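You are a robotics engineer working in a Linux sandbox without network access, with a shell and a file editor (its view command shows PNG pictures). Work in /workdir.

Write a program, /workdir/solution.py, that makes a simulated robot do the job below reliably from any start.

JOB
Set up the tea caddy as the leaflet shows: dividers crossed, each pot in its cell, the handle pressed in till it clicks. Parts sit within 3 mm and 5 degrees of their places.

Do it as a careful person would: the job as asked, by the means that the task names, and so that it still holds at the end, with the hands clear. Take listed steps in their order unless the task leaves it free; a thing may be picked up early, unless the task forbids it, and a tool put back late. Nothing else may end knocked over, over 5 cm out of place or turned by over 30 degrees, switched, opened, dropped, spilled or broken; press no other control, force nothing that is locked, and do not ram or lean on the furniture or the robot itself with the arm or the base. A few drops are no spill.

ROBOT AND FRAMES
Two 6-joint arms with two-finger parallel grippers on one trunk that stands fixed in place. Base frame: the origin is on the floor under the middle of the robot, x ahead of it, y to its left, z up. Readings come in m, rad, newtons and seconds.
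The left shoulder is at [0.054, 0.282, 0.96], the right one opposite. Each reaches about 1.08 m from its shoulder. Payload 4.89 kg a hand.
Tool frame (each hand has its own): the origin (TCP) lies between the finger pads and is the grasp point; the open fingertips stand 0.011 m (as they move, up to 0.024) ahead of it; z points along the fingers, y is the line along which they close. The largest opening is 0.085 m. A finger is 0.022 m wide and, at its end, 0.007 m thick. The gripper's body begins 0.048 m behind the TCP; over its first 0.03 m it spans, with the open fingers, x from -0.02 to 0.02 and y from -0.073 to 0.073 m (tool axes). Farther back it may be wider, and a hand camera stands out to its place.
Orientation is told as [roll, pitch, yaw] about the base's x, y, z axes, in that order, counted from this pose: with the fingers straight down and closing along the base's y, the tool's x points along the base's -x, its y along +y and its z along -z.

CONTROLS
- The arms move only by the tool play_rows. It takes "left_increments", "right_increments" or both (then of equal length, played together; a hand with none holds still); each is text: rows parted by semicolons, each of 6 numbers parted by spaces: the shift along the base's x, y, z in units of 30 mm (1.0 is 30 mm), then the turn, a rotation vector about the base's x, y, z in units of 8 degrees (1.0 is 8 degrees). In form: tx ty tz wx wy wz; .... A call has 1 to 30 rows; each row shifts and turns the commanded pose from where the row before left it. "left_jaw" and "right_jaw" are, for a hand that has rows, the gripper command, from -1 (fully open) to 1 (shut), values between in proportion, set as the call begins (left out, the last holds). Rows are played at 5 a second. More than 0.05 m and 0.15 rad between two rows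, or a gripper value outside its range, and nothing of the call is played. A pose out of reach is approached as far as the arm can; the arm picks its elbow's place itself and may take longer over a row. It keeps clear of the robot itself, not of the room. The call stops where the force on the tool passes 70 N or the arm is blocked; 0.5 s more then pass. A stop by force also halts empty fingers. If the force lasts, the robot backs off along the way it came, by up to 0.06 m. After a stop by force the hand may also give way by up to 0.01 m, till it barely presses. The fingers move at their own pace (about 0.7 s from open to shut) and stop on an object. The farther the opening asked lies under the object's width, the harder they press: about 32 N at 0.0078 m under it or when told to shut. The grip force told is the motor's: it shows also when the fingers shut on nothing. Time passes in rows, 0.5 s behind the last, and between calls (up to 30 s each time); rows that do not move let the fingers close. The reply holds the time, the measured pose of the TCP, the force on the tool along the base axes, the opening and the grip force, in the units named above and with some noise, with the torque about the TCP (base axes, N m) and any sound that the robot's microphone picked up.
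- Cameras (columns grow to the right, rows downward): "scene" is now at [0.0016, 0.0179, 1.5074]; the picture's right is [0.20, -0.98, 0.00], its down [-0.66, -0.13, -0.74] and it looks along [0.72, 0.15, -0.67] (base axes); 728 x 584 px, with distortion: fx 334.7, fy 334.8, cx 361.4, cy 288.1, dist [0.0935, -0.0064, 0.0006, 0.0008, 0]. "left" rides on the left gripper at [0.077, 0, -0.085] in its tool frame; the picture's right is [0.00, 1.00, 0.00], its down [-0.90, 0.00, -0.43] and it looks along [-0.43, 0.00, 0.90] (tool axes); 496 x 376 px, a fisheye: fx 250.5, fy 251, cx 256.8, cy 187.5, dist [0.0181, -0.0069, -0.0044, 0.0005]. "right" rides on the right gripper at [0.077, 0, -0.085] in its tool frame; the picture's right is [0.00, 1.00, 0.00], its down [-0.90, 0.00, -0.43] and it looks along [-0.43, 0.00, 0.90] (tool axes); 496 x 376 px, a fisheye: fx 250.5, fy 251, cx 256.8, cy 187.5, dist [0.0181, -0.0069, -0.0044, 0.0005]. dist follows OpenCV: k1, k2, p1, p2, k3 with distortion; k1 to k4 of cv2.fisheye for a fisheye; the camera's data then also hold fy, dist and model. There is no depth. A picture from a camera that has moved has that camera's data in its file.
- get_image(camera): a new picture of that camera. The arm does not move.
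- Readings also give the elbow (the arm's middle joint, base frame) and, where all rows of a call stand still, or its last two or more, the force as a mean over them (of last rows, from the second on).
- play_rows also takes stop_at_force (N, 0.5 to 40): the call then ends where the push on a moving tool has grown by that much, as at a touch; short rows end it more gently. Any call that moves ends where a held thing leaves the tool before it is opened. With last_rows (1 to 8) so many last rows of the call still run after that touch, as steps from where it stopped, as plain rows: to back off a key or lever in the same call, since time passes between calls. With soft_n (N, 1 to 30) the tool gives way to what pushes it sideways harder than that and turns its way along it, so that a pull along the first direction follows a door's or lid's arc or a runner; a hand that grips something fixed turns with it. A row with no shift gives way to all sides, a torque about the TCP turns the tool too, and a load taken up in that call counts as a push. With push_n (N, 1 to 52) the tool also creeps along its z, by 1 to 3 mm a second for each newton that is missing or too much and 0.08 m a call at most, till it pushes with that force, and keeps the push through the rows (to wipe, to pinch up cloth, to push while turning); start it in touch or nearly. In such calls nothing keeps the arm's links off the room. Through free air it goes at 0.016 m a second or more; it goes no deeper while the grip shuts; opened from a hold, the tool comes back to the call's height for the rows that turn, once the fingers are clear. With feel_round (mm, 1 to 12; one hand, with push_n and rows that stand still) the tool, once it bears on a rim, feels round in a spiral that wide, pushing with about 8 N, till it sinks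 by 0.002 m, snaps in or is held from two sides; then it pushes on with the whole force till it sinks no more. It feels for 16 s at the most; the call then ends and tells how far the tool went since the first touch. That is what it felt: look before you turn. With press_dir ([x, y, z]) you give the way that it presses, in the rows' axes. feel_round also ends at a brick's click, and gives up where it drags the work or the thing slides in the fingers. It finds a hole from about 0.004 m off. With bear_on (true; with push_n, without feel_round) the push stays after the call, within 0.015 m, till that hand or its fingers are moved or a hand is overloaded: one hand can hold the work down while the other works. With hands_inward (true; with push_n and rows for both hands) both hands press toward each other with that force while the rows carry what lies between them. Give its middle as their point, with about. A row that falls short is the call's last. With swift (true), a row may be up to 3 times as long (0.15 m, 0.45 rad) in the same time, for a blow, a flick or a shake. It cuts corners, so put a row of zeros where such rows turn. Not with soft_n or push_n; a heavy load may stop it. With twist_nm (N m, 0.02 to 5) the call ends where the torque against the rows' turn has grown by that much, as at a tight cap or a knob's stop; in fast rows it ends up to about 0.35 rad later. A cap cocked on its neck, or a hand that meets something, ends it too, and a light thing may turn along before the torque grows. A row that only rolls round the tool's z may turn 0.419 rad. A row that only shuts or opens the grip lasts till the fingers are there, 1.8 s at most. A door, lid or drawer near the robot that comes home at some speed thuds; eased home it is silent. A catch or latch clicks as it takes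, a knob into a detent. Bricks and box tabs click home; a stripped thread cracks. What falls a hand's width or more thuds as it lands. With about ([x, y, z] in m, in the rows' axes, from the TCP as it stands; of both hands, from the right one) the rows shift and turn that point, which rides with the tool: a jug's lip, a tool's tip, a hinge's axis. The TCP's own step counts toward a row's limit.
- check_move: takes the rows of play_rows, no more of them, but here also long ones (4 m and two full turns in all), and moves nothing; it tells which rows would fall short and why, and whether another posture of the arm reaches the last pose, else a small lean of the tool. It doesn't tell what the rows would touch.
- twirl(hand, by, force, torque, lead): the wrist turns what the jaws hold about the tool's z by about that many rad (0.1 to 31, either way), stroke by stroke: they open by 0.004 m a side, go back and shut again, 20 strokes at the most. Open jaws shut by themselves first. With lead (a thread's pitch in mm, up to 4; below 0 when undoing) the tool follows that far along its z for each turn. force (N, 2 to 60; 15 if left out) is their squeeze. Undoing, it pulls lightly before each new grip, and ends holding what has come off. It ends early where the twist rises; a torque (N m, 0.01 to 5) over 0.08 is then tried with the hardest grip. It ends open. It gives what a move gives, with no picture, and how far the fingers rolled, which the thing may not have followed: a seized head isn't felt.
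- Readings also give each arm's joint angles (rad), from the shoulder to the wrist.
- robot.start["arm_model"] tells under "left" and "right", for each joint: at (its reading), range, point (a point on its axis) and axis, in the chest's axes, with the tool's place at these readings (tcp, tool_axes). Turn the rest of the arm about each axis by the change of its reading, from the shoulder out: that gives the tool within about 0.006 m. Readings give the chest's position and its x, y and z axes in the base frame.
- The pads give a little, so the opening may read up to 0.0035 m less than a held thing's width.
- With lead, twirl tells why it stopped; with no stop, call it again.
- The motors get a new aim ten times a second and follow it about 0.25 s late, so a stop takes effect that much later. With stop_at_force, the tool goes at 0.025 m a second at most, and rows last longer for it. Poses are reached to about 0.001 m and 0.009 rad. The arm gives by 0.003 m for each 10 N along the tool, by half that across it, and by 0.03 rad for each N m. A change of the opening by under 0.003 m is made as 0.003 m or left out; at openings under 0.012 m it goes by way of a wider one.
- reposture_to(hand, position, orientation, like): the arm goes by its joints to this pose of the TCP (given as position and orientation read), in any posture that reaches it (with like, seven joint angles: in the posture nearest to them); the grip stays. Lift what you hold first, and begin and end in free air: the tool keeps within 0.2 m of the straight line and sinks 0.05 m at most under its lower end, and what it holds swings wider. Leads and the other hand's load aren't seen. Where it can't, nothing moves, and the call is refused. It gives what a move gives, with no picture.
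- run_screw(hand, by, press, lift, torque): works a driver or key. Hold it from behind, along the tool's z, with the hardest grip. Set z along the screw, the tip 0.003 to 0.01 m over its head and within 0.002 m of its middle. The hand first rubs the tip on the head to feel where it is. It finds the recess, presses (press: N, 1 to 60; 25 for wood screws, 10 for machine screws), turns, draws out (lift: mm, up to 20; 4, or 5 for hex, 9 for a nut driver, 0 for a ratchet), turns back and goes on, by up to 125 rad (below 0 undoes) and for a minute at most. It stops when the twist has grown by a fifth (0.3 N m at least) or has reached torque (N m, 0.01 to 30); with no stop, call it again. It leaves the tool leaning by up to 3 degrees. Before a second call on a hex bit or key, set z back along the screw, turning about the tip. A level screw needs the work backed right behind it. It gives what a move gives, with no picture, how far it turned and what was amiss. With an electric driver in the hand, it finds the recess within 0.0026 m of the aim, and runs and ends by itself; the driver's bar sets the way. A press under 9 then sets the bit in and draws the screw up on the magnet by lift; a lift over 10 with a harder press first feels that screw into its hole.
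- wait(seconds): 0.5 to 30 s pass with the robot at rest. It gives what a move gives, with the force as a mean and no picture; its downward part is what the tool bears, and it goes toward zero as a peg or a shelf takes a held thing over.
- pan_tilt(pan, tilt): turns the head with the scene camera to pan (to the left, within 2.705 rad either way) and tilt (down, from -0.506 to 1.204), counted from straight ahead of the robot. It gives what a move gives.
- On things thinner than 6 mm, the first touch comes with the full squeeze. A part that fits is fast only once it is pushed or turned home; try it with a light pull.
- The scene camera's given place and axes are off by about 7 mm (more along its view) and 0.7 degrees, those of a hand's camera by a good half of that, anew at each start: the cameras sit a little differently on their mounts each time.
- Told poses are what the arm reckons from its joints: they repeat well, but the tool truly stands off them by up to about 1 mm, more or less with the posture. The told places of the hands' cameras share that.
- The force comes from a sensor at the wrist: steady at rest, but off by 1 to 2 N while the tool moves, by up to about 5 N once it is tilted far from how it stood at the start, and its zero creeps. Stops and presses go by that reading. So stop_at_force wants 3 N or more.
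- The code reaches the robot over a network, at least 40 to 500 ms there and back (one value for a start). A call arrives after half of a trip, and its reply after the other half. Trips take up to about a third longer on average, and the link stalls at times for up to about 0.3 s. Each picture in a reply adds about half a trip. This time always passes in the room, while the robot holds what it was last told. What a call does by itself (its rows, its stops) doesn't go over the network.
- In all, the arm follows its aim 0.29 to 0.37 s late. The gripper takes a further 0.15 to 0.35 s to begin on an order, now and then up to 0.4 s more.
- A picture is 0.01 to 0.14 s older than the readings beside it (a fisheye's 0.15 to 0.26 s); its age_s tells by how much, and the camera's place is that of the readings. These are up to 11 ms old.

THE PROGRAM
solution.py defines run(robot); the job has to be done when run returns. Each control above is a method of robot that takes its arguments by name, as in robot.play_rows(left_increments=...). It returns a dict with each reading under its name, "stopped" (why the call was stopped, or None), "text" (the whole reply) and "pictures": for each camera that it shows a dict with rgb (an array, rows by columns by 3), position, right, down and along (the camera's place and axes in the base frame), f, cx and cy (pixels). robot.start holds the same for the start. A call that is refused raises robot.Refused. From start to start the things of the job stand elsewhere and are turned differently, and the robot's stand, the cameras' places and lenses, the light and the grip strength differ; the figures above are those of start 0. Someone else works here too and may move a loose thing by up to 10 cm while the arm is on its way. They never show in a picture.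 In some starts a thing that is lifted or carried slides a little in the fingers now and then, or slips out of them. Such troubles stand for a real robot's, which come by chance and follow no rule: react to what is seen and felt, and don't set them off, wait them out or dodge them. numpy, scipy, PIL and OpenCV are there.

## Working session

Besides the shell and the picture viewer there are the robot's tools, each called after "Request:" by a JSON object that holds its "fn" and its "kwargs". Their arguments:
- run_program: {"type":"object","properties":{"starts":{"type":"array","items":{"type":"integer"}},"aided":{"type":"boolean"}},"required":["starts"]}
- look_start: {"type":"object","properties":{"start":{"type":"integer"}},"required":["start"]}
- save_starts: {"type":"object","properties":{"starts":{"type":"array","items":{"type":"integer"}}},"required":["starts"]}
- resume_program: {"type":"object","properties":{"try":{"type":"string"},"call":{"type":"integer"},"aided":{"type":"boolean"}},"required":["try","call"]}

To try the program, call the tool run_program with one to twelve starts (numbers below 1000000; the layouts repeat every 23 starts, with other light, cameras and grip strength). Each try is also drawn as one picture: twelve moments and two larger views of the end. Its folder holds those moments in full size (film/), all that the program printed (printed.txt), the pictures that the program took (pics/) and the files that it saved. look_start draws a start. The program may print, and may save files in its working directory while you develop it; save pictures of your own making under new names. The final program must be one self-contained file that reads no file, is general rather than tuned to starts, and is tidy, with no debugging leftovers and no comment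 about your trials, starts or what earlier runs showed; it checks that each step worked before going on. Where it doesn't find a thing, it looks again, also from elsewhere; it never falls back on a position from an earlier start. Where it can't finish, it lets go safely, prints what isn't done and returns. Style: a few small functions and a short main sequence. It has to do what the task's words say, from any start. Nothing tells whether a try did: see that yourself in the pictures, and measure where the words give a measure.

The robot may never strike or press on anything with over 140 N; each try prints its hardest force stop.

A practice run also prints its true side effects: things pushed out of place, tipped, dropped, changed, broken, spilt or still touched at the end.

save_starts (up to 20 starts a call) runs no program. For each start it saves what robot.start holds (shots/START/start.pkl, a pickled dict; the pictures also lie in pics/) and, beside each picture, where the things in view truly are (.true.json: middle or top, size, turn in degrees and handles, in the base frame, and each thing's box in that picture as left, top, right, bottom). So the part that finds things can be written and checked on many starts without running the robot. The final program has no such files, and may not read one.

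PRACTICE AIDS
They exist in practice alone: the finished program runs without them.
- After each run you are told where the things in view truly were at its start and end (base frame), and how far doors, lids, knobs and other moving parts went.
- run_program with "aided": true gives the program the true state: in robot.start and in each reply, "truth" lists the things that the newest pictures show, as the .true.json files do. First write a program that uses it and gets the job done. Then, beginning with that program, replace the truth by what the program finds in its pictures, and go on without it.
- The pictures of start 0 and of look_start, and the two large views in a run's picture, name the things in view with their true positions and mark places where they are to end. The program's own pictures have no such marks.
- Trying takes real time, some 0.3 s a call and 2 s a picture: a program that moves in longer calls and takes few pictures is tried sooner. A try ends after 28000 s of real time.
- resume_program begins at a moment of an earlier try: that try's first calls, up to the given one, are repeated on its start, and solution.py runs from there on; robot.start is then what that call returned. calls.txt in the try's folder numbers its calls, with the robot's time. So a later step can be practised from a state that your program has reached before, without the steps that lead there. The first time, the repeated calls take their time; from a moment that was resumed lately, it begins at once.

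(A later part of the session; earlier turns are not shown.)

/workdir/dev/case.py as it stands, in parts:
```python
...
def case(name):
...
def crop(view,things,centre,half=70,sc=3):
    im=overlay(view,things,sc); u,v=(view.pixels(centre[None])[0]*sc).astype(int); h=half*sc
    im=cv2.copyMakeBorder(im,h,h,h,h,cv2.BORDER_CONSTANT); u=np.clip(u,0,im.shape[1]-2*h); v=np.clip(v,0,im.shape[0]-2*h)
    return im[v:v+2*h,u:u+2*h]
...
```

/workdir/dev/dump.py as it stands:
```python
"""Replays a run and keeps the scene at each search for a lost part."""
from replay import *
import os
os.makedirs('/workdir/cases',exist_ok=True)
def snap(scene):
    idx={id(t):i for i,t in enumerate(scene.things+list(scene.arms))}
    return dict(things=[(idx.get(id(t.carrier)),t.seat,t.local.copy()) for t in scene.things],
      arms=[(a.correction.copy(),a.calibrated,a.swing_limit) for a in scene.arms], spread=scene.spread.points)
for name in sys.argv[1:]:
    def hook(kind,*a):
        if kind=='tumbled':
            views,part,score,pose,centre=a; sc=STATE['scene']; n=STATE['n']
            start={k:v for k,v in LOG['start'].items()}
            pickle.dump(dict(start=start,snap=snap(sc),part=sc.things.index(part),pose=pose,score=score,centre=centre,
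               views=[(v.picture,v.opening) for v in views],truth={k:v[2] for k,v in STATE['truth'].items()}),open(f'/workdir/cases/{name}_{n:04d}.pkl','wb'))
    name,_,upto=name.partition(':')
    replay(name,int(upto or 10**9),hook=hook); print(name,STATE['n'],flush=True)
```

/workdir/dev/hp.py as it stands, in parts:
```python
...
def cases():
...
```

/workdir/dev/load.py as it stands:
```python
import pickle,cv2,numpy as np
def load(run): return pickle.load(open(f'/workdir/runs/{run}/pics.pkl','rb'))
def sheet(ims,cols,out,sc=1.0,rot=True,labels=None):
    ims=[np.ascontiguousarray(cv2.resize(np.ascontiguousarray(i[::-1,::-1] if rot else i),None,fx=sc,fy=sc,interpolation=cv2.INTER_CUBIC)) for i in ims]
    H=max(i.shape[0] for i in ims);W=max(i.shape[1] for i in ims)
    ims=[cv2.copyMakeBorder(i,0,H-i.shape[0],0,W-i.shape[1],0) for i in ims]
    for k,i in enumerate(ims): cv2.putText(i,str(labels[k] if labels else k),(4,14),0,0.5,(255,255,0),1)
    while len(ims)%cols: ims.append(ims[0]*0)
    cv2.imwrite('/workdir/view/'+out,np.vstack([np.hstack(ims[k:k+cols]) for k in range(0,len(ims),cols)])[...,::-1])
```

```bash
cd /workdir && cat src/z_debug.py dev/replay.py dev/case.py dev/t6.py dev/v2.py dev/t9.py
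```

```text
# ---- development only
import pickle, resource, time, traceback
LOG = dict(calls=[], notes=[])
LINES = []
STATE = dict(n=0, t=0.0, truth={}, robot=None)


def fmt(T):
    return '(%.1f %.1f %.1f | %.2f %.2f %.2f)' % (*T[:3, 3] * 1e3, *Rotation.from_matrix(T[:3, :3]).as_euler('xyz', degrees=True))


def note(kind, *a):
    def say(*t):
        line = ' '.join(map(str, ('[%d %.1fs cpu%.0f]' % (STATE['n'], STATE['t'], time.process_time()), *t)))
        LINES.append(line)
        if STATE.get('replay'):
            print(line)
    if kind == 'go':
        arm, goal, opt = a
        r, h = arm.reply, arm.hand
        extra = {k: v for k, v in r.items() if not k.startswith(('left_', 'right_', 'chest', 'head', 'left joints', 'right joints')) and k not in ('text', 'time_s', 'stopped', 'truth', 'pictures')}
        say('  go', h[0], fmt(goal @ DOWN), 'err', np.round((arm.pose - goal)[:3, 3] * 1e3, 1), np.round(turn_between(goal, arm.pose) * 1e3), 'F', r[h + '_ft_force'], 'T', r[h + '_wrist_torque'], 'w %.1f' % (arm.opening * 1e3), r[h + '_grasp_force'], opt or '', (r['stopped'] or '')[:90], extra or '')
    elif kind == 'match':
        views, thing, score, pose, radius = a
        say('  match', thing.name, 'r%.2f' % radius, '%.2f' % score, fmt(pose), 'd', np.round((pose - thing.pose)[:3, 3] * 1e3, 1))
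    elif kind == 'view':
        pass
    elif kind == 'refine':
        scene, part, slack = a
        if not isinstance(part.carrier, Arm):
            say('  refine', part.name, '%.2f' % agreement(scene.view, part, scene.others(part)), fmt(part.pose), 'local', fmt(part.local))
    elif kind == 'held':
        part, results = a
        say('  held', part.name, fmt(part.pose), 'tool', fmt(inv(part.local) @ DOWN), 'pick', int(np.argmax([r[0] for r in results])), np.round([r[0] for r in results], 2).tolist())
    elif kind == 'tumbled':
        views, part, score, pose, centre = a
        say('TUMBLED', part.name, '%.2f' % score, fmt(pose), 'middle', np.round(apply(pose, part.shape.middle) * 1e3, 1), 'views', len(views), 'truth', [(np.round(v[0] * 1e3), v[2]['yaw'], v[2]['tilt']) for k, v in STATE['truth'].items() if part.name.split()[-2:][0] in k and (part.shape is not POT or k == part.name)])
    elif kind == 'calibrated':
        say('calibrated', a[0].hand, fmt(a[0].correction), 'caddy', fmt(a[1].pose), np.round(a[2], 2), 'along', a[3])
    elif kind == 'lettering':
        if a[1] is not None: say('lettering', a[0], '%.3f' % a[1], 'heading %.1f' % np.degrees(a[2]))
    elif kind == 'plan':
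        part, steps = a
        STATE['part'] = part.name
        say('PLAN', part.name, *[('%s cost %.2f w %.0f' % (arm.hand, g.cost, g.width * 1e3), fmt(g.rock @ g.tool @ DOWN)) for arm, g in steps])
    elif kind == 'gripped':
        say('gripped', a[1].name, 'w %.1f' % (a[0].opening * 1e3))
    elif kind == 'lowered':
        say('lowered to %.1f mm over its seat' % ((a[0].pose[2, 3] - a[1]) * 1e3))
    elif kind == 'scene':
        STATE['scene'] = a[0]
    elif kind == 'say':
        say(*a)
    else:
        LOG['notes'].append((kind, STATE['n'], a))
    if kind in ('view', 'match', 'refine', 'held', 'tumbled') and 'hook' in STATE:
        STATE['hook'](kind, *a)


def watch(reply):
    """Prints what truly changed: in the tool's frame for a held thing."""
    reply = STATE['reading'] = {**STATE.get('reading', {}), **reply}
    things = reply.get('truth') or []
    things = things if isinstance(things, list) else things.get('things', [])
    known = STATE['truth']
    for t in things:
        name, c = t['name'], np.array(t.get('centre', [0, 0, 0]))
        if name.startswith('green mailer'):
            continue
        if name == 'short divider':
            pair = [k for k in known if k.startswith(name)]
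            mates = [u for u in things if u['name'] == name]
            if len(pair) < 2 and all(norm(known[k][0] - c) > 0.02 for k in pair):
                name += str(len(pair))
            elif len(mates) == 2 and len(pair) == 2:
                o = np.array([u for u in mates if u is not t][0]['centre'])
                a, b = (known[k][0] for k in pair)
                name = pair[0] if min(norm(a - c), norm(b - o)) <= min(norm(b - c), norm(a - o)) else pair[1]
            else:
                name = min(pair, key=lambda k: norm(known[k][0] - c))
        local = None
        for h in ('left', 'right'):
            T = frame(*reply[h + '_position'], *reply[h + '_orientation']) @ DOWN
            q = apply(inv(T), c)
            if reply[h + '_grasp_force'] > 10 and reply[h + '_width'] > 0.002 and norm(q) < 0.09 and abs(q[1]) < 0.006 and t['name'].replace('caddy ', '') in STATE.get('part', '').replace('first ', '').replace('second ', '').split('|'):
                local = q
        if name in known:
            c0, l0, t0 = known[name]
            if local is not None and l0 is not None:
                if norm(local - l0) > 0.0022 or (abs(t['tilt'] - t0['tilt']) > 2 and t['tilt'] > t0['tilt']):
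                    note('say', '    TRUTH SLID', name, np.round(l0 * 1e3, 1), '->', np.round(local * 1e3, 1), 'tilt', t['tilt'])
                else:
                    local = l0
            elif norm(c - c0) > 0.0018 or abs(t['tilt'] - t0['tilt']) > 1 or abs(wrap((t['yaw'] - t0['yaw']) * DEG)) > 2.5 * DEG:
                if l0 is None and local is None:
                    note('say', '    TRUTH MOVED', name, np.round(c0 * 1e3), t0['yaw'], '->', np.round(c * 1e3), t['yaw'], 'tilt', t['tilt'])
            if l0 is not None and local is None:
                note('say', '    TRUTH LEFT', name, np.round(c * 1e3), t['yaw'], 'tilt', t['tilt'])
        known[name] = c, local, t


class Recorder:
    def __init__(self, robot):
        self.robot, self.start, self.Refused = robot, robot.start, robot.Refused
        LOG['start'] = dict(robot.start)
        LOG['calls'].clear()
        STATE.update(n=0, dropped=collections.Counter())
        STATE['truth'] = {}
        self.random = np.random.default_rng(int(abs(robot.start['left_position'][0] * 1e4) + abs(robot.start['right_position'][1] * 1e7)) + SEED)
        watch(robot.start)
        self.drops = DROPS if isinstance(DROPS, dict) else {p.name: int(self.random.random() < DROPS[p.shape is POT]) for p in leaflet()}

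    def call(self, name, **kw):
        if STATE['n'] >= CAP:
            raise KeyError('CAP reached')
        reply = getattr(self.robot, name)(**kw)
        STATE['n'] += 1
        STATE['t'] = reply.get('time_s', STATE['t'])
        LOG['calls'].append((name, kw, dict(reply)))
        watch(reply)
        return reply

    def __getattr__(self, name):
        return functools.partial(self.call, name)

    def play_rows(self, **kw):
        scene = STATE.get('scene')
        for arm in scene.arms:
            key = arm.hand + '_increments'
            for part in scene.riders(arm):
                rows = kw.get(key, '').split(';')
                flat = np.array([[float(v) for v in r.split()] for r in rows if r]).reshape(-1, 6)
                if STATE['dropped'][part.name] < self.drops.get(part.name, 0) and len(kw) == 1 and len(flat) and norm(flat[:, :2].sum(0)) > 2 and STATE.get('dropping'):
                    STATE['dropped'][part.name] += 1
                    k = int(self.random.integers(3, min(len(rows) - 2, 9 if self.random.random() < 0.65 else 99)))
                    self.call('play_rows', **{key: ';'.join(rows[:k])})
                    note('say', 'INJECTED DROP', part.name, 'row', k, 'of', len(rows))
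                    self.call('play_rows', **{key: ';'.join(rows[k:k + 2]), arm.hand + '_jaw': float(1 - 2 * (arm.opening + 0.003) / 0.085)})
                    reply = dict(self.call('play_rows', **{key: ';'.join(['0 0 0 0 0 0'] * 4), arm.hand + '_jaw': 1.0}))
                    reply['stopped'] = 'injected'
                    return reply
        return self.call('play_rows', **kw)


real_run, real_bring, real_print, real_take_aim = run, bring, print, take_aim


def take_aim(scene, part, target):
    STATE['dropping'] = True
    try:
        return real_take_aim(scene, part, target)
    finally:
        STATE['dropping'] = False


def bring(scene, part, *a):
    if ONLY and part.name not in ONLY:
        return
    try:
        real_bring(scene, part, *a)
    except Stuck as stuck:
        if not GO_ON:
            raise
        print('STUCK', stuck)
        for arm in scene.arms:
            if scene.riders(arm):
                raise
        if part.shape is POT and part.pose[2, 3] < 0:
            part.carrier, part.local = None, frame(z=-9)


def print(*a, **k):
    real_print(*a, **k)
    if not STATE.get('replay'):
        LINES.append('[%d] PRINT ' % STATE['n'] + ' '.join(map(str, a)))


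GO_ON, SEED, ONLY, DROPS, CAP, RESUME = False, 0, (), {}, 520, None
#CONFIG


def resumed(robot):
    d = pickle.load(open(f'/workdir/cases/{RESUME}.pkl', 'rb'))
    now, robot.start = robot.start, d['start']
    sc = Scene(robot); allc = sc.things + list(sc.arms); note('scene', sc)
    for t, (c, seat, local) in zip(sc.things, d['snap']['things']): t.carrier, t.seat, t.local = (None if c is None else allc[c]), seat, local
    for a, (c, cal, lim) in zip(sc.arms, d['snap']['arms']):
        a.correction, a.calibrated, a.swing_limit = c, cal, lim; a.read(now); a.aim = a.pose
    pts = d['snap']['spread']
    if len(pts) < 20:
        pts = np.vstack([sc.caddy.points[:, :2], sc.rack.points[:, :2]] + [p + np.c_[np.cos(np.arange(12) * 30 * DEG), np.sin(np.arange(12) * 30 * DEG)] * 0.025 for p in pts[2:]])
    sc.spread = ConvexHull(pts)
    part = sc.things[d['part']]; part.carrier = None; part.pose = d['pose']; STATE['part'] = part.name
    real_bring(sc, part, Target(sc.caddy, part.home, HANDLING[part.shape].depth))
    withdraw(sc)


def run(robot):
    try:
        (resumed if RESUME else real_run)(Recorder(robot))
    except KeyError as e:
        print(repr(e))
    except Exception:
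        print(traceback.format_exc()[-600:])
    if not STATE.get('replay'):
        LOG['config'] = GO_ON, SEED, ONLY, DROPS
        pickle.dump(LOG, open('log.pkl', 'wb'))
        note('say', 'rss', resource.getrusage(0).ru_maxrss // 1024)
        open('debug.txt', 'w').write('\n'.join(LINES) + '\n')
        LINES.clear()
"""from replay import *; scene=replay('006_start3', upto=N)"""
import glob,pickle,sys,json,io,contextlib
for _f in sorted(glob.glob('/workdir/'+__import__('os').environ.get('SRC','src')+'/[a-z]_*.py')): exec(compile(open(_f).read(),_f,'exec'))
from load import sheet
class End(BaseException): pass
def logof(name):
    return pickle.load(open((glob.glob(f'/workdir/runs/{name}/log.pkl')+glob.glob(f'/workdir/runs/{name}*/log.pkl'))[0],'rb'))
def replay(name,upto=10**9,quiet=True,hook=None):
    log=logof(name); STATE.update(n=0,t=0.,replay=True); LOG['calls'].clear(); LOG['notes'].clear()
    STATE.pop('hook',None)
    global GO_ON,SEED,ONLY,DROPS
    GO_ON,SEED,ONLY,DROPS=log.get('config',(True,0,(),{}))
    if hook: STATE['hook']=hook
    class R:
        start=log['start']; replay=True; i=0
        class Refused(Exception): pass
        def __getattr__(s,n):
            def call(**kw):
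                if R.i>=min(upto,len(log['calls'])): raise End
                nm,k,rep=log['calls'][R.i]; R.i+=1
                if nm!=n: print('DIVERGED at',R.i,nm,n,file=sys.stderr); raise End
                return rep
            return call
    with contextlib.redirect_stdout(io.StringIO() if quiet else sys.stdout):
        try: run(R())
        except End: pass
    return STATE['scene']
def overlay(view,things,sc=2,gain=1.3,mask=False):
    im=cv2.resize(np.clip(view.rgb*gain,0,255).astype(np.uint8),None,fx=sc,fy=sc,interpolation=cv2.INTER_CUBIC)
    if mask:
        m=cv2.resize(view.free.astype(np.uint8),None,fx=sc,fy=sc,interpolation=cv2.INTER_NEAREST)
        cv2.drawContours(im,cv2.findContours(m,cv2.RETR_LIST,cv2.CHAIN_APPROX_NONE)[0],-1,(255,0,255),1)
    for t in things:
        for q in visible_outline(view,t.shape,t.pose,[o for o in things if o is not t])[1]:
            x,y=np.round((q+0.5)*sc-0.5).astype(int); im[max(y,0):y+1+(sc>2),max(x,0):x+1+(sc>2)]=(0,255,255)
    return im
from core import *
from load import sheet
def case(name):
    d=pickle.load(open(f'/workdir/cases/{name}.pkl','rb'))
    class R: start=d['start']
    sc=Scene(R); allc=sc.things+list(sc.arms)
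    for t,(c,seat,local) in zip(sc.things,d['snap']['things']): t.carrier,t.seat,t.local=(None if c is None else allc[c]),seat,local
    for a,(c,cal,lim) in zip(sc.arms,d['snap']['arms']): a.correction,a.calibrated,a.swing_limit=c,cal,lim
    pts=d['snap']['spread']; views=[]
    if len(pts)<20:
        ring=np.c_[np.cos(np.arange(12)*30*DEG),np.sin(np.arange(12)*30*DEG)]*0.025
        pts=np.vstack([sc.caddy.points[:,:2],sc.rack.points[:,:2]]+[p+ring for p in pts[2:]])
    sc.spread=ConvexHull(pts)
    for pic,op in d['views']:
        sc.left.opening=op; views.append(View(pic,sc.left))
    part=sc.things[d['part']]; part.carrier=None; part.pose=d['pose']
    return sc,part,views,d
def crop(view,things,centre,half=70,sc=3):
    im=overlay(view,things,sc); u,v=(view.pixels(centre[None])[0]*sc).astype(int); h=half*sc
    im=cv2.copyMakeBorder(im,h,h,h,h,cv2.BORDER_CONSTANT); u=np.clip(u,0,im.shape[1]-2*h); v=np.clip(v,0,im.shape[0]-2*h)
    return im[v:v+2*h,u:u+2*h]
def home(sc,part): return Target(sc.caddy,part.home,HANDLING[part.shape].depth)
from case import *
from PIL import Image
def top(sc,part,extra):
    im=np.full((420,420,3),255,np.uint8); c=part.middle[:2]
    def px(p): return np.c_[210-(p[:,1]-c[1])*1000,210-(p[:,0]-c[0])*1000].astype(int)
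    cv2.polylines(im,[px(sc.spread.points[sc.spread.vertices])],True,(200,200,255))
    for t in sc.things:
        if t.pose[2,3]>0:
            for q in px(apply(t.pose,t.shape.points)): cv2.circle(im,tuple(q),0,(255,0,0) if t is part else (90,90,90))
    for pts,col in extra:
        for q in px(pts): cv2.circle(im,tuple(q),1,col,-1)
    return im
ims=[]
for n in sys.argv[1:]:
    sc,part,views,d=case(n); t0=time.time(); t=home(sc,part); stops=stopovers(sc,part)
    steps=plan(sc,part,stops+[t] if tilt(part.pose)>15*DEG else [t]+stops)
    low=lambda tool,op: (lambda p:p[p[:,2]<tool[2,3]+0.015])(apply(tool,gripper(round(op/MM)).points))
    if steps:
        o=' '.join('%s w%.0f c%.2f'%(a.hand,g.width*1e3,g.cost) for a,g in steps); g=steps[0][1]
        extra=[(low(part.pose@g.rock@g.tool,g.opening),(0,160,0))]
    else:
        try:
            arm,tool,shift=plan_push(sc,part); o=arm.hand+' DRAG %s lean %.0f'%(np.round(shift*1e3),180-np.degrees(tilt(tool))); extra=[(low(tool,NARROW),(0,160,0)),(part.points+shift,(255,160,0))]
        except Stuck as e: o='STUCK'; extra=[]
    print(n,part.name,'tilt %.0f z %.0f plaus %.2f'%(np.degrees(tilt(part.pose)),part.middle[2]*1e3-740,plausibility(part,sc.others(part))),o,'%.1fs'%(time.time()-t0),flush=True)
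    im=top(sc,part,extra); cv2.putText(im,n[4:],(3,14),0,0.5,(0,0,0)); ims.append(im)
while len(ims)%4: ims.append(ims[0]*0)
Image.fromarray(np.vstack([np.hstack(ims[i:i+4]) for i in range(0,len(ims),4)])).save('/workdir/view/cases.png')
from case import *
from PIL import Image
ims=[]
for n in sys.argv[1:]:
    sc,part,views,d=case(n)
    ims.append(np.vstack([crop(v,[part] if i else [],part.middle,half=75,sc=2) for i,v in enumerate(views[1:3])]))
Image.fromarray(np.hstack(ims)).save('/workdir/view/cases.png')
from case import *
sc,part,views,d=case(sys.argv[1])
print([(t.name, np.round(t.middle*1e3)) for t in sc.things])
heights=skyline(sc.things)
for arm in sc.arms:
    opts=[(g.cost+arm.strain(part.pose@g.tool),g) for g in pinches(part.shape)]
    ok=[o for o in opts if o[0]<np.inf]
    print(arm.hand,len(opts),'in reach',len(ok), 'min stretch %.3f'%min(arm.posture(part.pose@g.tool)[1] for c,g in opts if tilt(part.pose@g.tool)>128*DEG))
    print(' over ok',sum(arm.strain(raised(backed_off(heights,hand_points(g.opening),part.pose@g.tool),0.02))<np.inf for c,g in ok),'room',sum(has_room(sc.things,part.pose@g.tool,g.opening,2*MM) for c,g in ok))
print(len(list(open_pinches(sc,part,2*MM))), len(slides(sc,part)))
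```

```bash
cd /workdir/dev && (timeout 560 python dump.py 027_start47 > /tmp/d47.txt 2>&1 & timeout 560 python dump.py 027_start51 > /tmp/d51.txt 2>&1; wait); tail -3 /tmp/d47.txt /tmp/d51.txt; ls ../cases | grep 027
```

```text
019_start10_0274.pkl
019_start3_0279.pkl
027_start47_0045.pkl
027_start47_0061.pkl
027_start47_0078.pkl
027_start47_0096.pkl
027_start47_0112.pkl
027_start47_0128.pkl
027_start47_0146.pkl
027_start47_0163.pkl
027_start47_0179.pkl
027_start47_0187.pkl
027_start47_0203.pkl
027_start51_0071.pkl
027_start51_0079.pkl
027_start51_0087.pkl
027_start51_0095.pkl
027_start51_0103.pkl
027_start51_0121.pkl
027_start51_0138.pkl
027_start51_0155.pkl
027_start51_0184.pkl
027_start51_0192.pkl
027_start51_0200.pkl
027_start51_0208.pkl
027_start51_0216.pkl
027_start51_0234.pkl
027_start51_0250.pkl
027_start51_0258.pkl
027_start51_0276.pkl
027_start51_0284.pkl
027_start51_0292.pkl
027_start51_0310.pkl
027_start51_0326.pkl
027_start51_0334.pkl
027_start51_0342.pkl
027_start51_0358.pkltail: option used in invalid context -- 3
```

```bash
cd /workdir/dev && cat /tmp/d47.txt /tmp/d51.txt; cat > v3.py <<'EOF'
from case import *
from PIL import Image
rows=[]
for n in sys.argv[1:]:
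    sc,part,views,d=case(n)
    ims=[crop(v,sc.things if i%2 else [],part.middle,half=95,sc=2) for i,v in enumerate(views[:4])]
    while len(ims)<4: ims.append(ims[0]*0)
    im=np.hstack(ims).copy(); cv2.putText(im,n[4:],(3,14),0,0.5,(255,255,255)); rows.append(im)
Image.fromarray(np.vstack(rows)).save('/workdir/view/cases.png')
EOF
python v3.py 027_start47_0045 027_start47_0061 027_start47_0078 027_start47_0203
```

```text
027_start47 205
/workdir/src/f_job.py:198: UserWarning: Gimbal lock detected. Setting third angle to zero since it is not possible to uniquely determine all angles.
  note('plan', part, steps)  # dbg
```

View /workdir/view/cases.png

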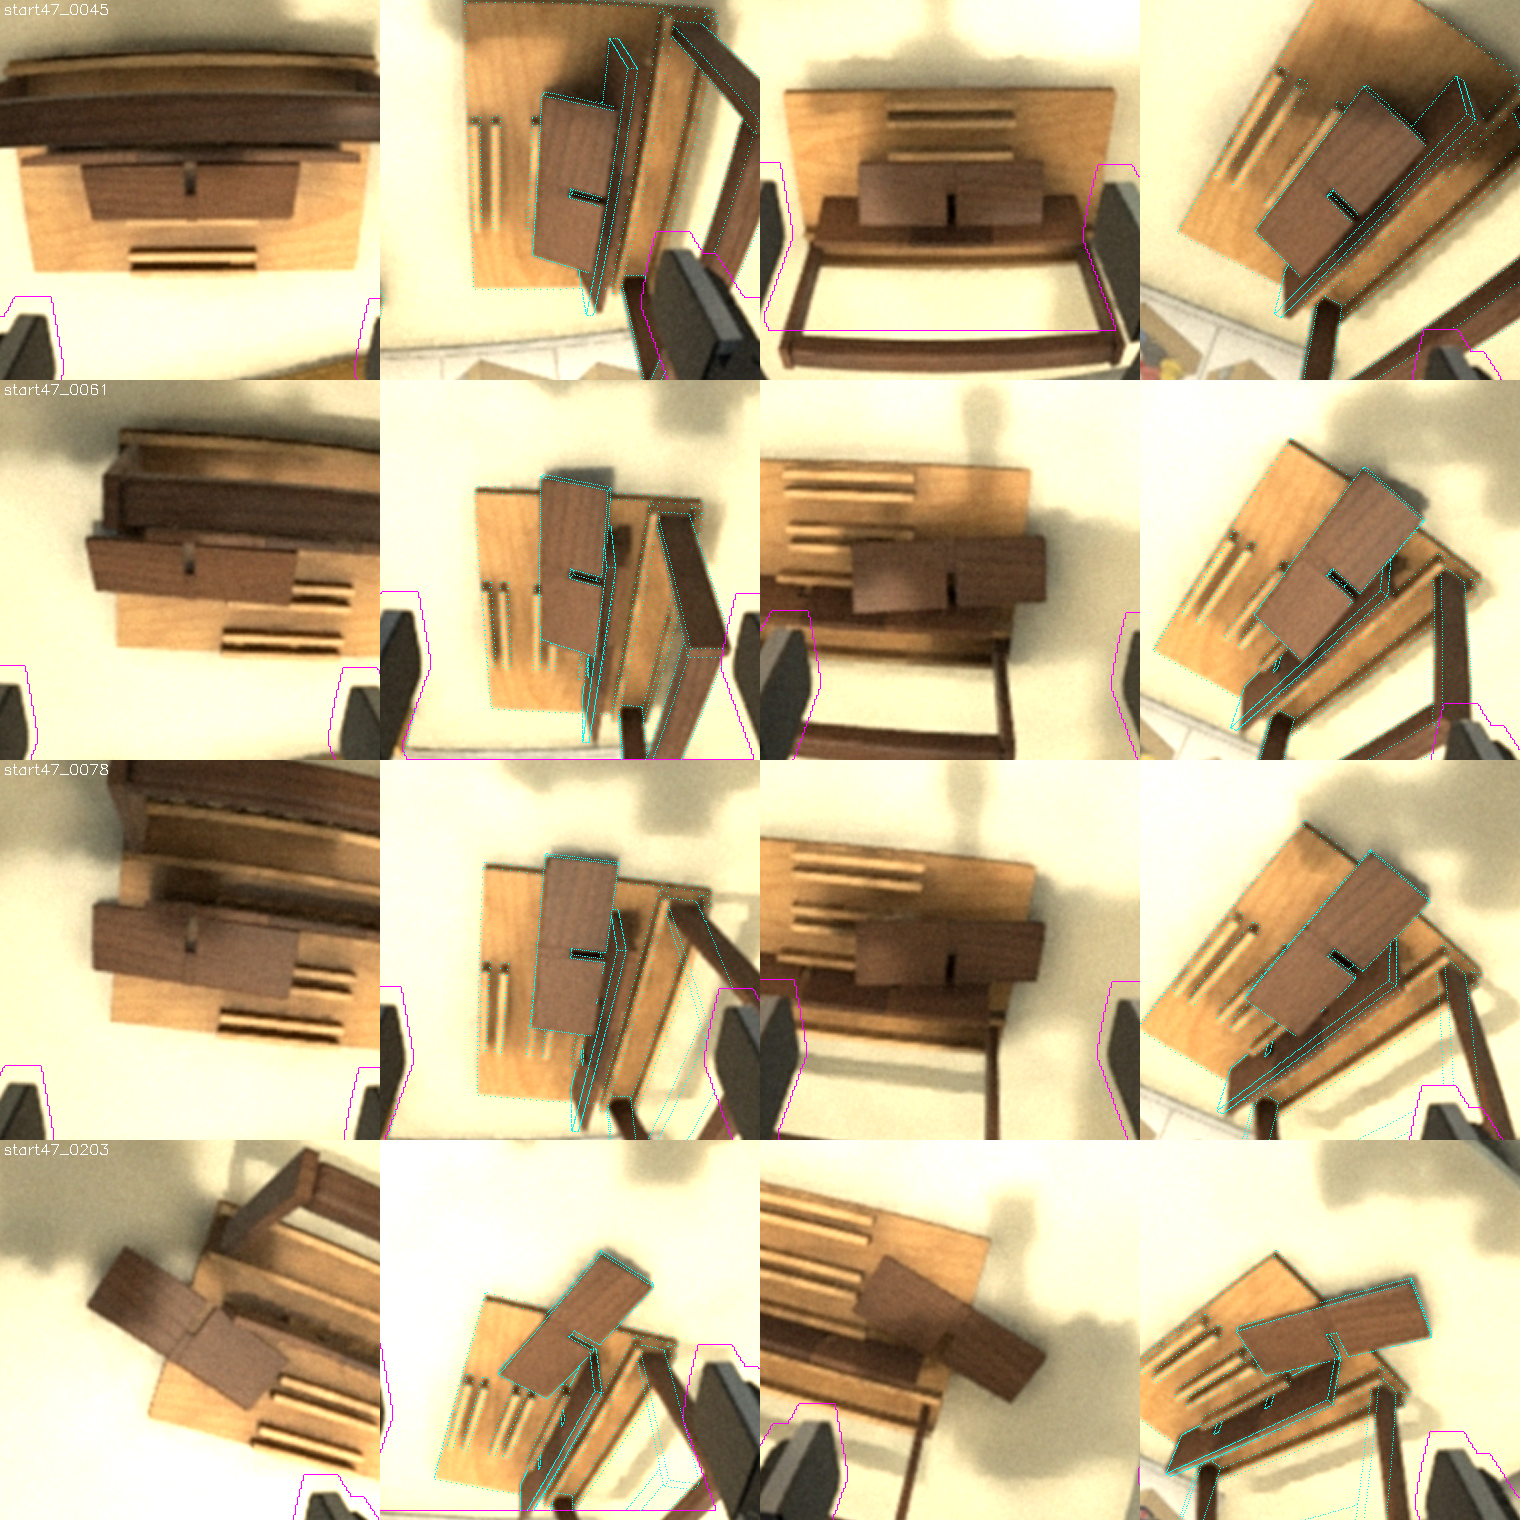

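```bash
cd /workdir && cat dev/show.sh; dev/show.sh 027_start47 61 67 | cut -c1-260; echo; dev/show.sh 027_start47 78 85 | grep -v match | cut -c1-260; echo;  dev/show.sh 027_start47 128 135 | grep -v match | cut -c1-260; ls runs/027_start47/pics | head -50 | tr '\n' ' '
```

```text
#!/bin/bash
# show.sh run from to [grep -v pattern]
awk -F'[][ ]' -v a=$2 -v b=$3 '$2>=a && $2<=b' /workdir/runs/$1/debug.txt | sed -e "s/{'stopped.*//" -e 's/ T \[[^]]*\]//' -e 's/ [0-9.]*s cpu[0-9]*//' -e 's/stopped in row \([0-9]*\) ([a-z ]*): the force on the tool changed.*/TOUCH/' -e "s/{'[a-z]*_jaw': [-0-9.]*}//" -e 's/array//g' | grep -v "${4:-zzzz}" | cut -c1-${W:-200}
[61] TUMBLED second short divider 0.70 (735.7 356.2 754.4 | -65.28 -7.53 -5.13) middle [736.3 375.3 763.1] views 4 truth []
[61] PLAN second short divider ('left cost 0.68 w 42', '(-32.9 -25.2 21.0 | 90.00 0.00 30.00)') ('right cost 0.06 w 5', '(37.1 0.0 -2.9 | 180.00 -45.00 -0.00)') ('left cost 0.00 w 5', '(15.6 -0.0 43.6
[62]   go l (698.6 324.0 878.1 | 26.12 19.68 7.70) err [-0.7 -0.2  0. ] [ 3. -4. -0.] F [-2.0, -0.7, 1.9] w 56.5 0.1   
[63]   match cardamom pot r0.02 0.61 (661.0 181.0 740.0 | 0.00 -0.00 -4.63) d [ 1.   0.4 -0. ]
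[63]   refine second short divider 0.74 (736.3 356.0 754.5 | -65.28 -7.52 -5.09) local (736.3 356.0 754.5 | -65.28 -7.52 -5.09)
[64]   go l (699.2 323.8 878.1 | 26.13 19.69 7.75) err [-0.3  0.  -0.3] [1. 3. 2.] F [-1.9, -0.7, 1.6] w 56.5 0.0   
[65]   go l (700.3 367.7 781.5 | 26.16 19.78 7.85) err [-1.1 -1.1  0. ] [-1. -0. -1.] F [-2.2, -1.7, 4.0] w 56.5 0.2 {'stop_at_force': 5}  
[66]   go l (700.3 367.7 781.5 | 26.16 19.78 7.85) err [-1.2 -0.9 -0.5] [-3.  2. -2.] F [-1.7, -0.5, 2.1] w 0.0 16.8  stopped in row 2 (left hand): the held thing left the tool; the commanded pose is 
[66] gripped second short divider w 0.0
[66] PRINT Trying again: the second short divider is not between the fingers.
[67]   go l (699.1 366.8 781.0 | 26.01 19.94 7.68) err [ 0.1 -0.2  1.4] [ 1.  0. -1.] F [-2.5, -1.2, 5.2] w 10.1 0.1   

[78] TUMBLED second short divider 0.67 (734.3 363.1 756.5 | -83.07 -9.98 -8.48) middle [736.9 383.8 759. ] views 4 truth []
[78] PLAN second short divider ('left cost 0.28 w 42', '(-49.8 -22.8 21.0 | 90.00 -0.00 -15.00)') ('right cost 0.06 w 5', '(37.1 0.0 -2.9 | 180.00 -45.00 -0.00)') ('left cost 0.00 w 5', '(15.6 -0.0 43
[79]   go l (682.4 374.9 890.8 | 7.53 -24.87 -10.45) err [ 0.4  0.1 -0.1] [ 2. -7. -1.] F [-0.1, 0.9, -0.3] w 56.2 0.0   
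[80]   refine second short divider 0.72 (734.0 363.1 756.5 | -83.13 -9.92 -8.31) local (734.0 363.1 756.5 | -83.13 -9.92 -8.31)
[81]   go l (682.1 374.8 890.8 | 7.46 -24.81 -10.26) err [ 0.2 -0.3 -0.4] [-1.  0. -1.] F [-0.5, 1.7, -0.5] w 56.2 0.1   
[82]   go l (684.0 388.5 772.4 | 7.42 -24.81 -10.30) err [1.  1.8 1.2] [-0.  0. -0.] F [-0.6, 1.2, -0.6] w 56.2 0.0 {'stop_at_force': 5}  
[83]   go l (684.0 388.5 772.4 | 7.42 -24.81 -10.30) err [1.  1.8 1.3] [-0.  0. -0.] F [-0.2, 1.4, -0.4] w 56.2 0.1 {'stop_at_force': 5}  
[84]   go l (684.0 388.5 772.4 | 7.42 -24.81 -10.30) err [1.3 1.1 2.8] [-0.  0. -1.] F [-1.5, 0.2, 2.9] w 0.0 25.9   
[84] gripped second short divider w 0.0
[84] PRINT Trying again: the second short divider is not between the fingers.
[85]   go l (684.8 389.2 774.2 | 7.40 -24.81 -10.34) err [0.3 0.5 1.5] [ 2. -0.  1.] F [-0.3, 1.4, -0.2] w 10.1 0.1   

[128] TUMBLED second short divider 0.70 (716.7 375.3 752.7 | 81.88 9.85 161.09) middle [723.  395.1 755.7] views 4 truth []
[128] PLAN second short divider ('left cost 0.28 w 42', '(44.0 20.7 21.0 | 90.00 0.00 -180.00)') ('right cost 0.06 w 5', '(2.9 0.0 -2.9 | 180.00 -45.00 180.00)') ('left cost 0.00 w 5', '(-15.6 0.0 43.
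[129]   go l (672.6 391.2 890.4 | 8.12 -9.85 -18.91) err [ 0.  -0.1 -0.5] [-2. -4. -3.] F [-0.9, 1.0, 0.0] w 56.5 0.0   
[130]   refine second short divider 0.68 (717.0 375.1 752.8 | 81.89 10.00 161.51) local (717.0 375.1 752.8 | 81.89 10.00 161.51)
[131]   go l (672.8 391.1 887.5 | 8.11 -10.00 -18.49) err [-0.1  0.1  0. ] [ 5.  0. -1.] F [-0.9, 1.2, 0.5] w 56.5 0.1   
[132]   go l (677.5 406.6 772.1 | 8.28 -9.94 -18.58) err [ 1.2 -0.4  1.2] [1. 0. 1.] F [-1.1, 1.6, -0.3] w 56.5 0.2 {'stop_at_force': 5}  
[133]   go l (677.6 407.2 768.3 | 8.28 -9.94 -18.58) err [1.  0.  0.9] [1. 0. 1.] F [-0.5, 1.2, -0.3] w 56.5 0.2 {'stop_at_force': 5}  
[134]   go l (677.6 407.2 768.3 | 8.28 -9.94 -18.58) err [ 1.5 -0.6  3.4] [ 1. -5. -1.] F [-2.4, -1.0, 5.4] w 0.0 26.0   
[134] gripped second short divider w 0.0
[134] PRINT Trying again: the second short divider is not between the fingers.
[135]   go l (678.6 406.8 770.5 | 8.37 -10.11 -18.64) err [ 0.4 -0.2  1.4] [ 0. -3. -0.] F [-0.5, 1.2, 0.1] w 10.1 0.0   
000_left.json 000_left.png 000_right.json 000_right.png 000_scene.json 000_scene.png 004_left.json 004_left.png 007_left.json 007_left.png 009_left.json 009_left.png 012_left.json 012_left.png 015_left.json 015_left.png 023_left.json 023_left.png 026_left.json 026_left.png 036_left.json 036_left.png 038_left.json 038_left.png 053_left.json 053_left.png 056_left.json 056_left.png 058_left.json 058_left.png 061_left.json 061_left.png 074_left.json 074_left.png 076_left.json 076_left.png 079_left.json 079_left.png 081_left.json 081_left.png 084_left.json 084_left.png 095_left.json 095_left.png 097_left.json 097_left.png 100_left.json 100_left.png 102_left.json 102_left.png 
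```

```bash
cd /workdir/dev && python v3.py 027_start51_0071 027_start51_0103 027_start51_0155 027_start51_0192; cd ..; dev/show.sh 027_start51 58 60 | cut -c1-260;  dev/show.sh 027_start51 103 110 | cut -c1-230; dev/show.sh 027_start51 121 127 | cut -c1-230
```

```text
[58]   go l (801.4 330.1 789.9 | -6.18 0.07 10.40) err [ 1.  -0.3 -0.1] [-0.  1. -0.] F [-0.1, 0.2, 0.0] w 4.8 36.4   
[58] gripped long divider w 4.8
[59]   go l (746.7 94.2 867.9 | 0.00 0.00 -2.05) err [19.9 93.1 47.7] [-36.  -7.  85.] F [-0.2, 0.3, -0.2] w 0.0 31.4  stopped in row 11 (left hand): the held thing left the tool; the commanded pose i
[59] PRINT Trying again: the long divider slipped out.
[60]   go l (766.6 187.3 915.6 | -2.06 -0.40 2.81) err [ 0.  -0.3 -0.1] [-2.  2. -0.] F [-0.1, 0.1, -0.5] w 10.0 0.0   
[103]   match rack r0.02 0.30 (804.3 313.6 740.4 | 0.00 0.00 10.52) d [ 2.  -0.4  0.4]
[103]   match rack r0.13 0.30 (804.3 313.6 740.4 | 0.00 0.00 10.52) d [ 2.  -0.4  0.4]
[103]   match rack r0.02 0.30 (804.3 313.6 740.4 | 0.00 0.00 10.52) d [ 2.  -0.4  0.4]
[103] TUMBLED long divider 0.63 (793.8 241.6 760.3 | 94.71 9.33 -25.01) middle [784.7 222.8 758.6] views 4 truth []
[103] PLAN long divider ('left cost 0.37 w 42', '(-83.1 23.2 21.0 | -90.00 0.00 30.00)') ('right cost 0.29 w 42', '(63.7 22.0 21.0 | 90.00 0.00 135.00)') ('left cost 0.00 w 5', '(0.0 0.0 42.2 | 0.00 0
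[104]   go l (709.3 246.7 896.9 | 4.96 -20.57 -27.52) err [-0.3  0.1 -1.2] [-2.  1.  1.] F [0.1, 0.9, 1.4] w 56.0 0.1   
[105]   match rack r0.02 0.45 (804.3 311.8 739.1 | -0.00 0.00 10.44) d [ 1.9 -2.1 -0.9]
[105]   match rack r0.13 0.45 (804.3 311.8 739.1 | -0.00 0.00 10.44) d [ 1.9 -2.1 -0.9]
[105]   match rack r0.02 0.45 (804.3 311.8 739.1 | -0.00 0.00 10.44) d [ 1.9 -2.1 -0.9]
[105]   refine long divider 0.69 (792.8 241.4 760.3 | 94.71 9.34 -25.05) local (792.8 241.4 760.3 | 94.71 9.34 -25.05)
[106]   go l (708.4 246.5 896.9 | 4.96 -20.56 -27.56) err [ 0.5  0.3 -0.3] [-0.  1. -1.] F [-0.1, 0.4, 1.4] w 56.0 0.0   
[107]   go l (708.4 246.5 896.9 | 4.96 -20.56 -27.56) err [ 0.3  0.2 -0.3] [-3. -6. -2.] F [-0.2, 0.2, 1.4] w 56.0 0.0   
[108]   go l (712.2 254.1 794.8 | 4.98 -20.79 -27.64) err [-1.3  0.1  1. ] [-1. -2. -1.] F [-0.2, 0.5, 1.4] w 56.0 0.0 {'stop_at_force': 5}  
[109]   go l (712.2 254.1 794.8 | 4.98 -20.79 -27.64) err [-1.2  0.2  1.2] [-1. -2. -1.] F [-0.1, 0.5, 1.9] w 0.0 28.0   
[109] gripped long divider w 0.0
[109] PRINT Trying again: the long divider is not between the fingers.
[110]   go l (711.4 254.2 795.6 | 4.98 -20.87 -27.66) err [-0.4  0.1  0.4] [-0. -1. -0.] F [-0.1, 0.5, 1.8] w 10.0 0.1   
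[121]   match rack r0.02 0.34 (803.5 312.8 740.0 | 0.00 0.00 10.40) d [-0.8  1.  -0. ]
[121]   match rack r0.13 0.34 (803.5 312.8 740.0 | 0.00 0.00 10.40) d [-0.8  1.  -0. ]
[121]   match rack r0.02 0.34 (803.5 312.8 740.0 | 0.00 0.00 10.40) d [-0.8  1.  -0. ]
[121] TUMBLED long divider 0.63 (792.1 232.7 748.9 | 91.73 3.84 -21.07) middle [784.5 213.2 748.2] views 4 truth []
[121] PLAN long divider ('left cost 0.37 w 42', '(-87.7 22.0 21.0 | -90.00 0.00 45.00)') ('right cost 0.29 w 42', '(63.7 22.0 21.0 | 90.00 0.00 135.00)') ('left cost 0.00 w 5', '(0.0 0.0 42.2 | 0.00 0
[122]   go l (702.7 240.2 893.2 | 2.29 -41.14 -22.69) err [-0.4 -0.6 -0.3] [-0. -1. -2.] F [-0.4, 0.8, 2.2] w 56.4 0.1   
[123]   match rack r0.02 0.39 (804.0 312.4 739.0 | -0.00 0.00 10.26) d [-0.2  0.6 -1. ]
[123]   match rack r0.13 0.39 (804.0 312.4 739.0 | -0.00 0.00 10.26) d [-0.2  0.6 -1. ]
[123]   match rack r0.02 0.39 (804.0 312.4 739.0 | -0.00 0.00 10.26) d [-0.2  0.6 -1. ]
[123]   refine long divider 0.66 (791.8 232.0 748.7 | 91.66 3.85 -21.31) local (791.8 232.0 748.7 | 91.66 3.85 -21.31)
[124]   go l (702.5 240.0 893.2 | 2.20 -41.12 -22.87) err [ 0.2  0.5 -0.2] [-2. -3. -2.] F [-1.1, 1.0, 1.9] w 56.4 0.1   
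[125]   go l (702.5 240.0 893.2 | 2.20 -41.12 -22.87) err [-0.  -0.2  0.3] [3. 5. 2.] F [-0.9, 0.7, 2.2] w 56.4 0.0   
[126]   go l (703.8 243.0 776.2 | 2.26 -40.91 -22.83) err [-1.5 -0.   7.4] [3. 1. 1.] F [-1.3, 1.4, 3.4] w 56.4 0.8 {'stop_at_force': 5} TOUCH
[126] PRINT Trying again: the fingers met something on the way to the long divider.
[127]   go l (702.3 243.0 783.6 | 2.41 -40.79 -22.86) err [-0.2  0.  -0.6] [-8. -2.  1.] F [-0.7, 0.5, 2.1] w 66.4 0.0   
```

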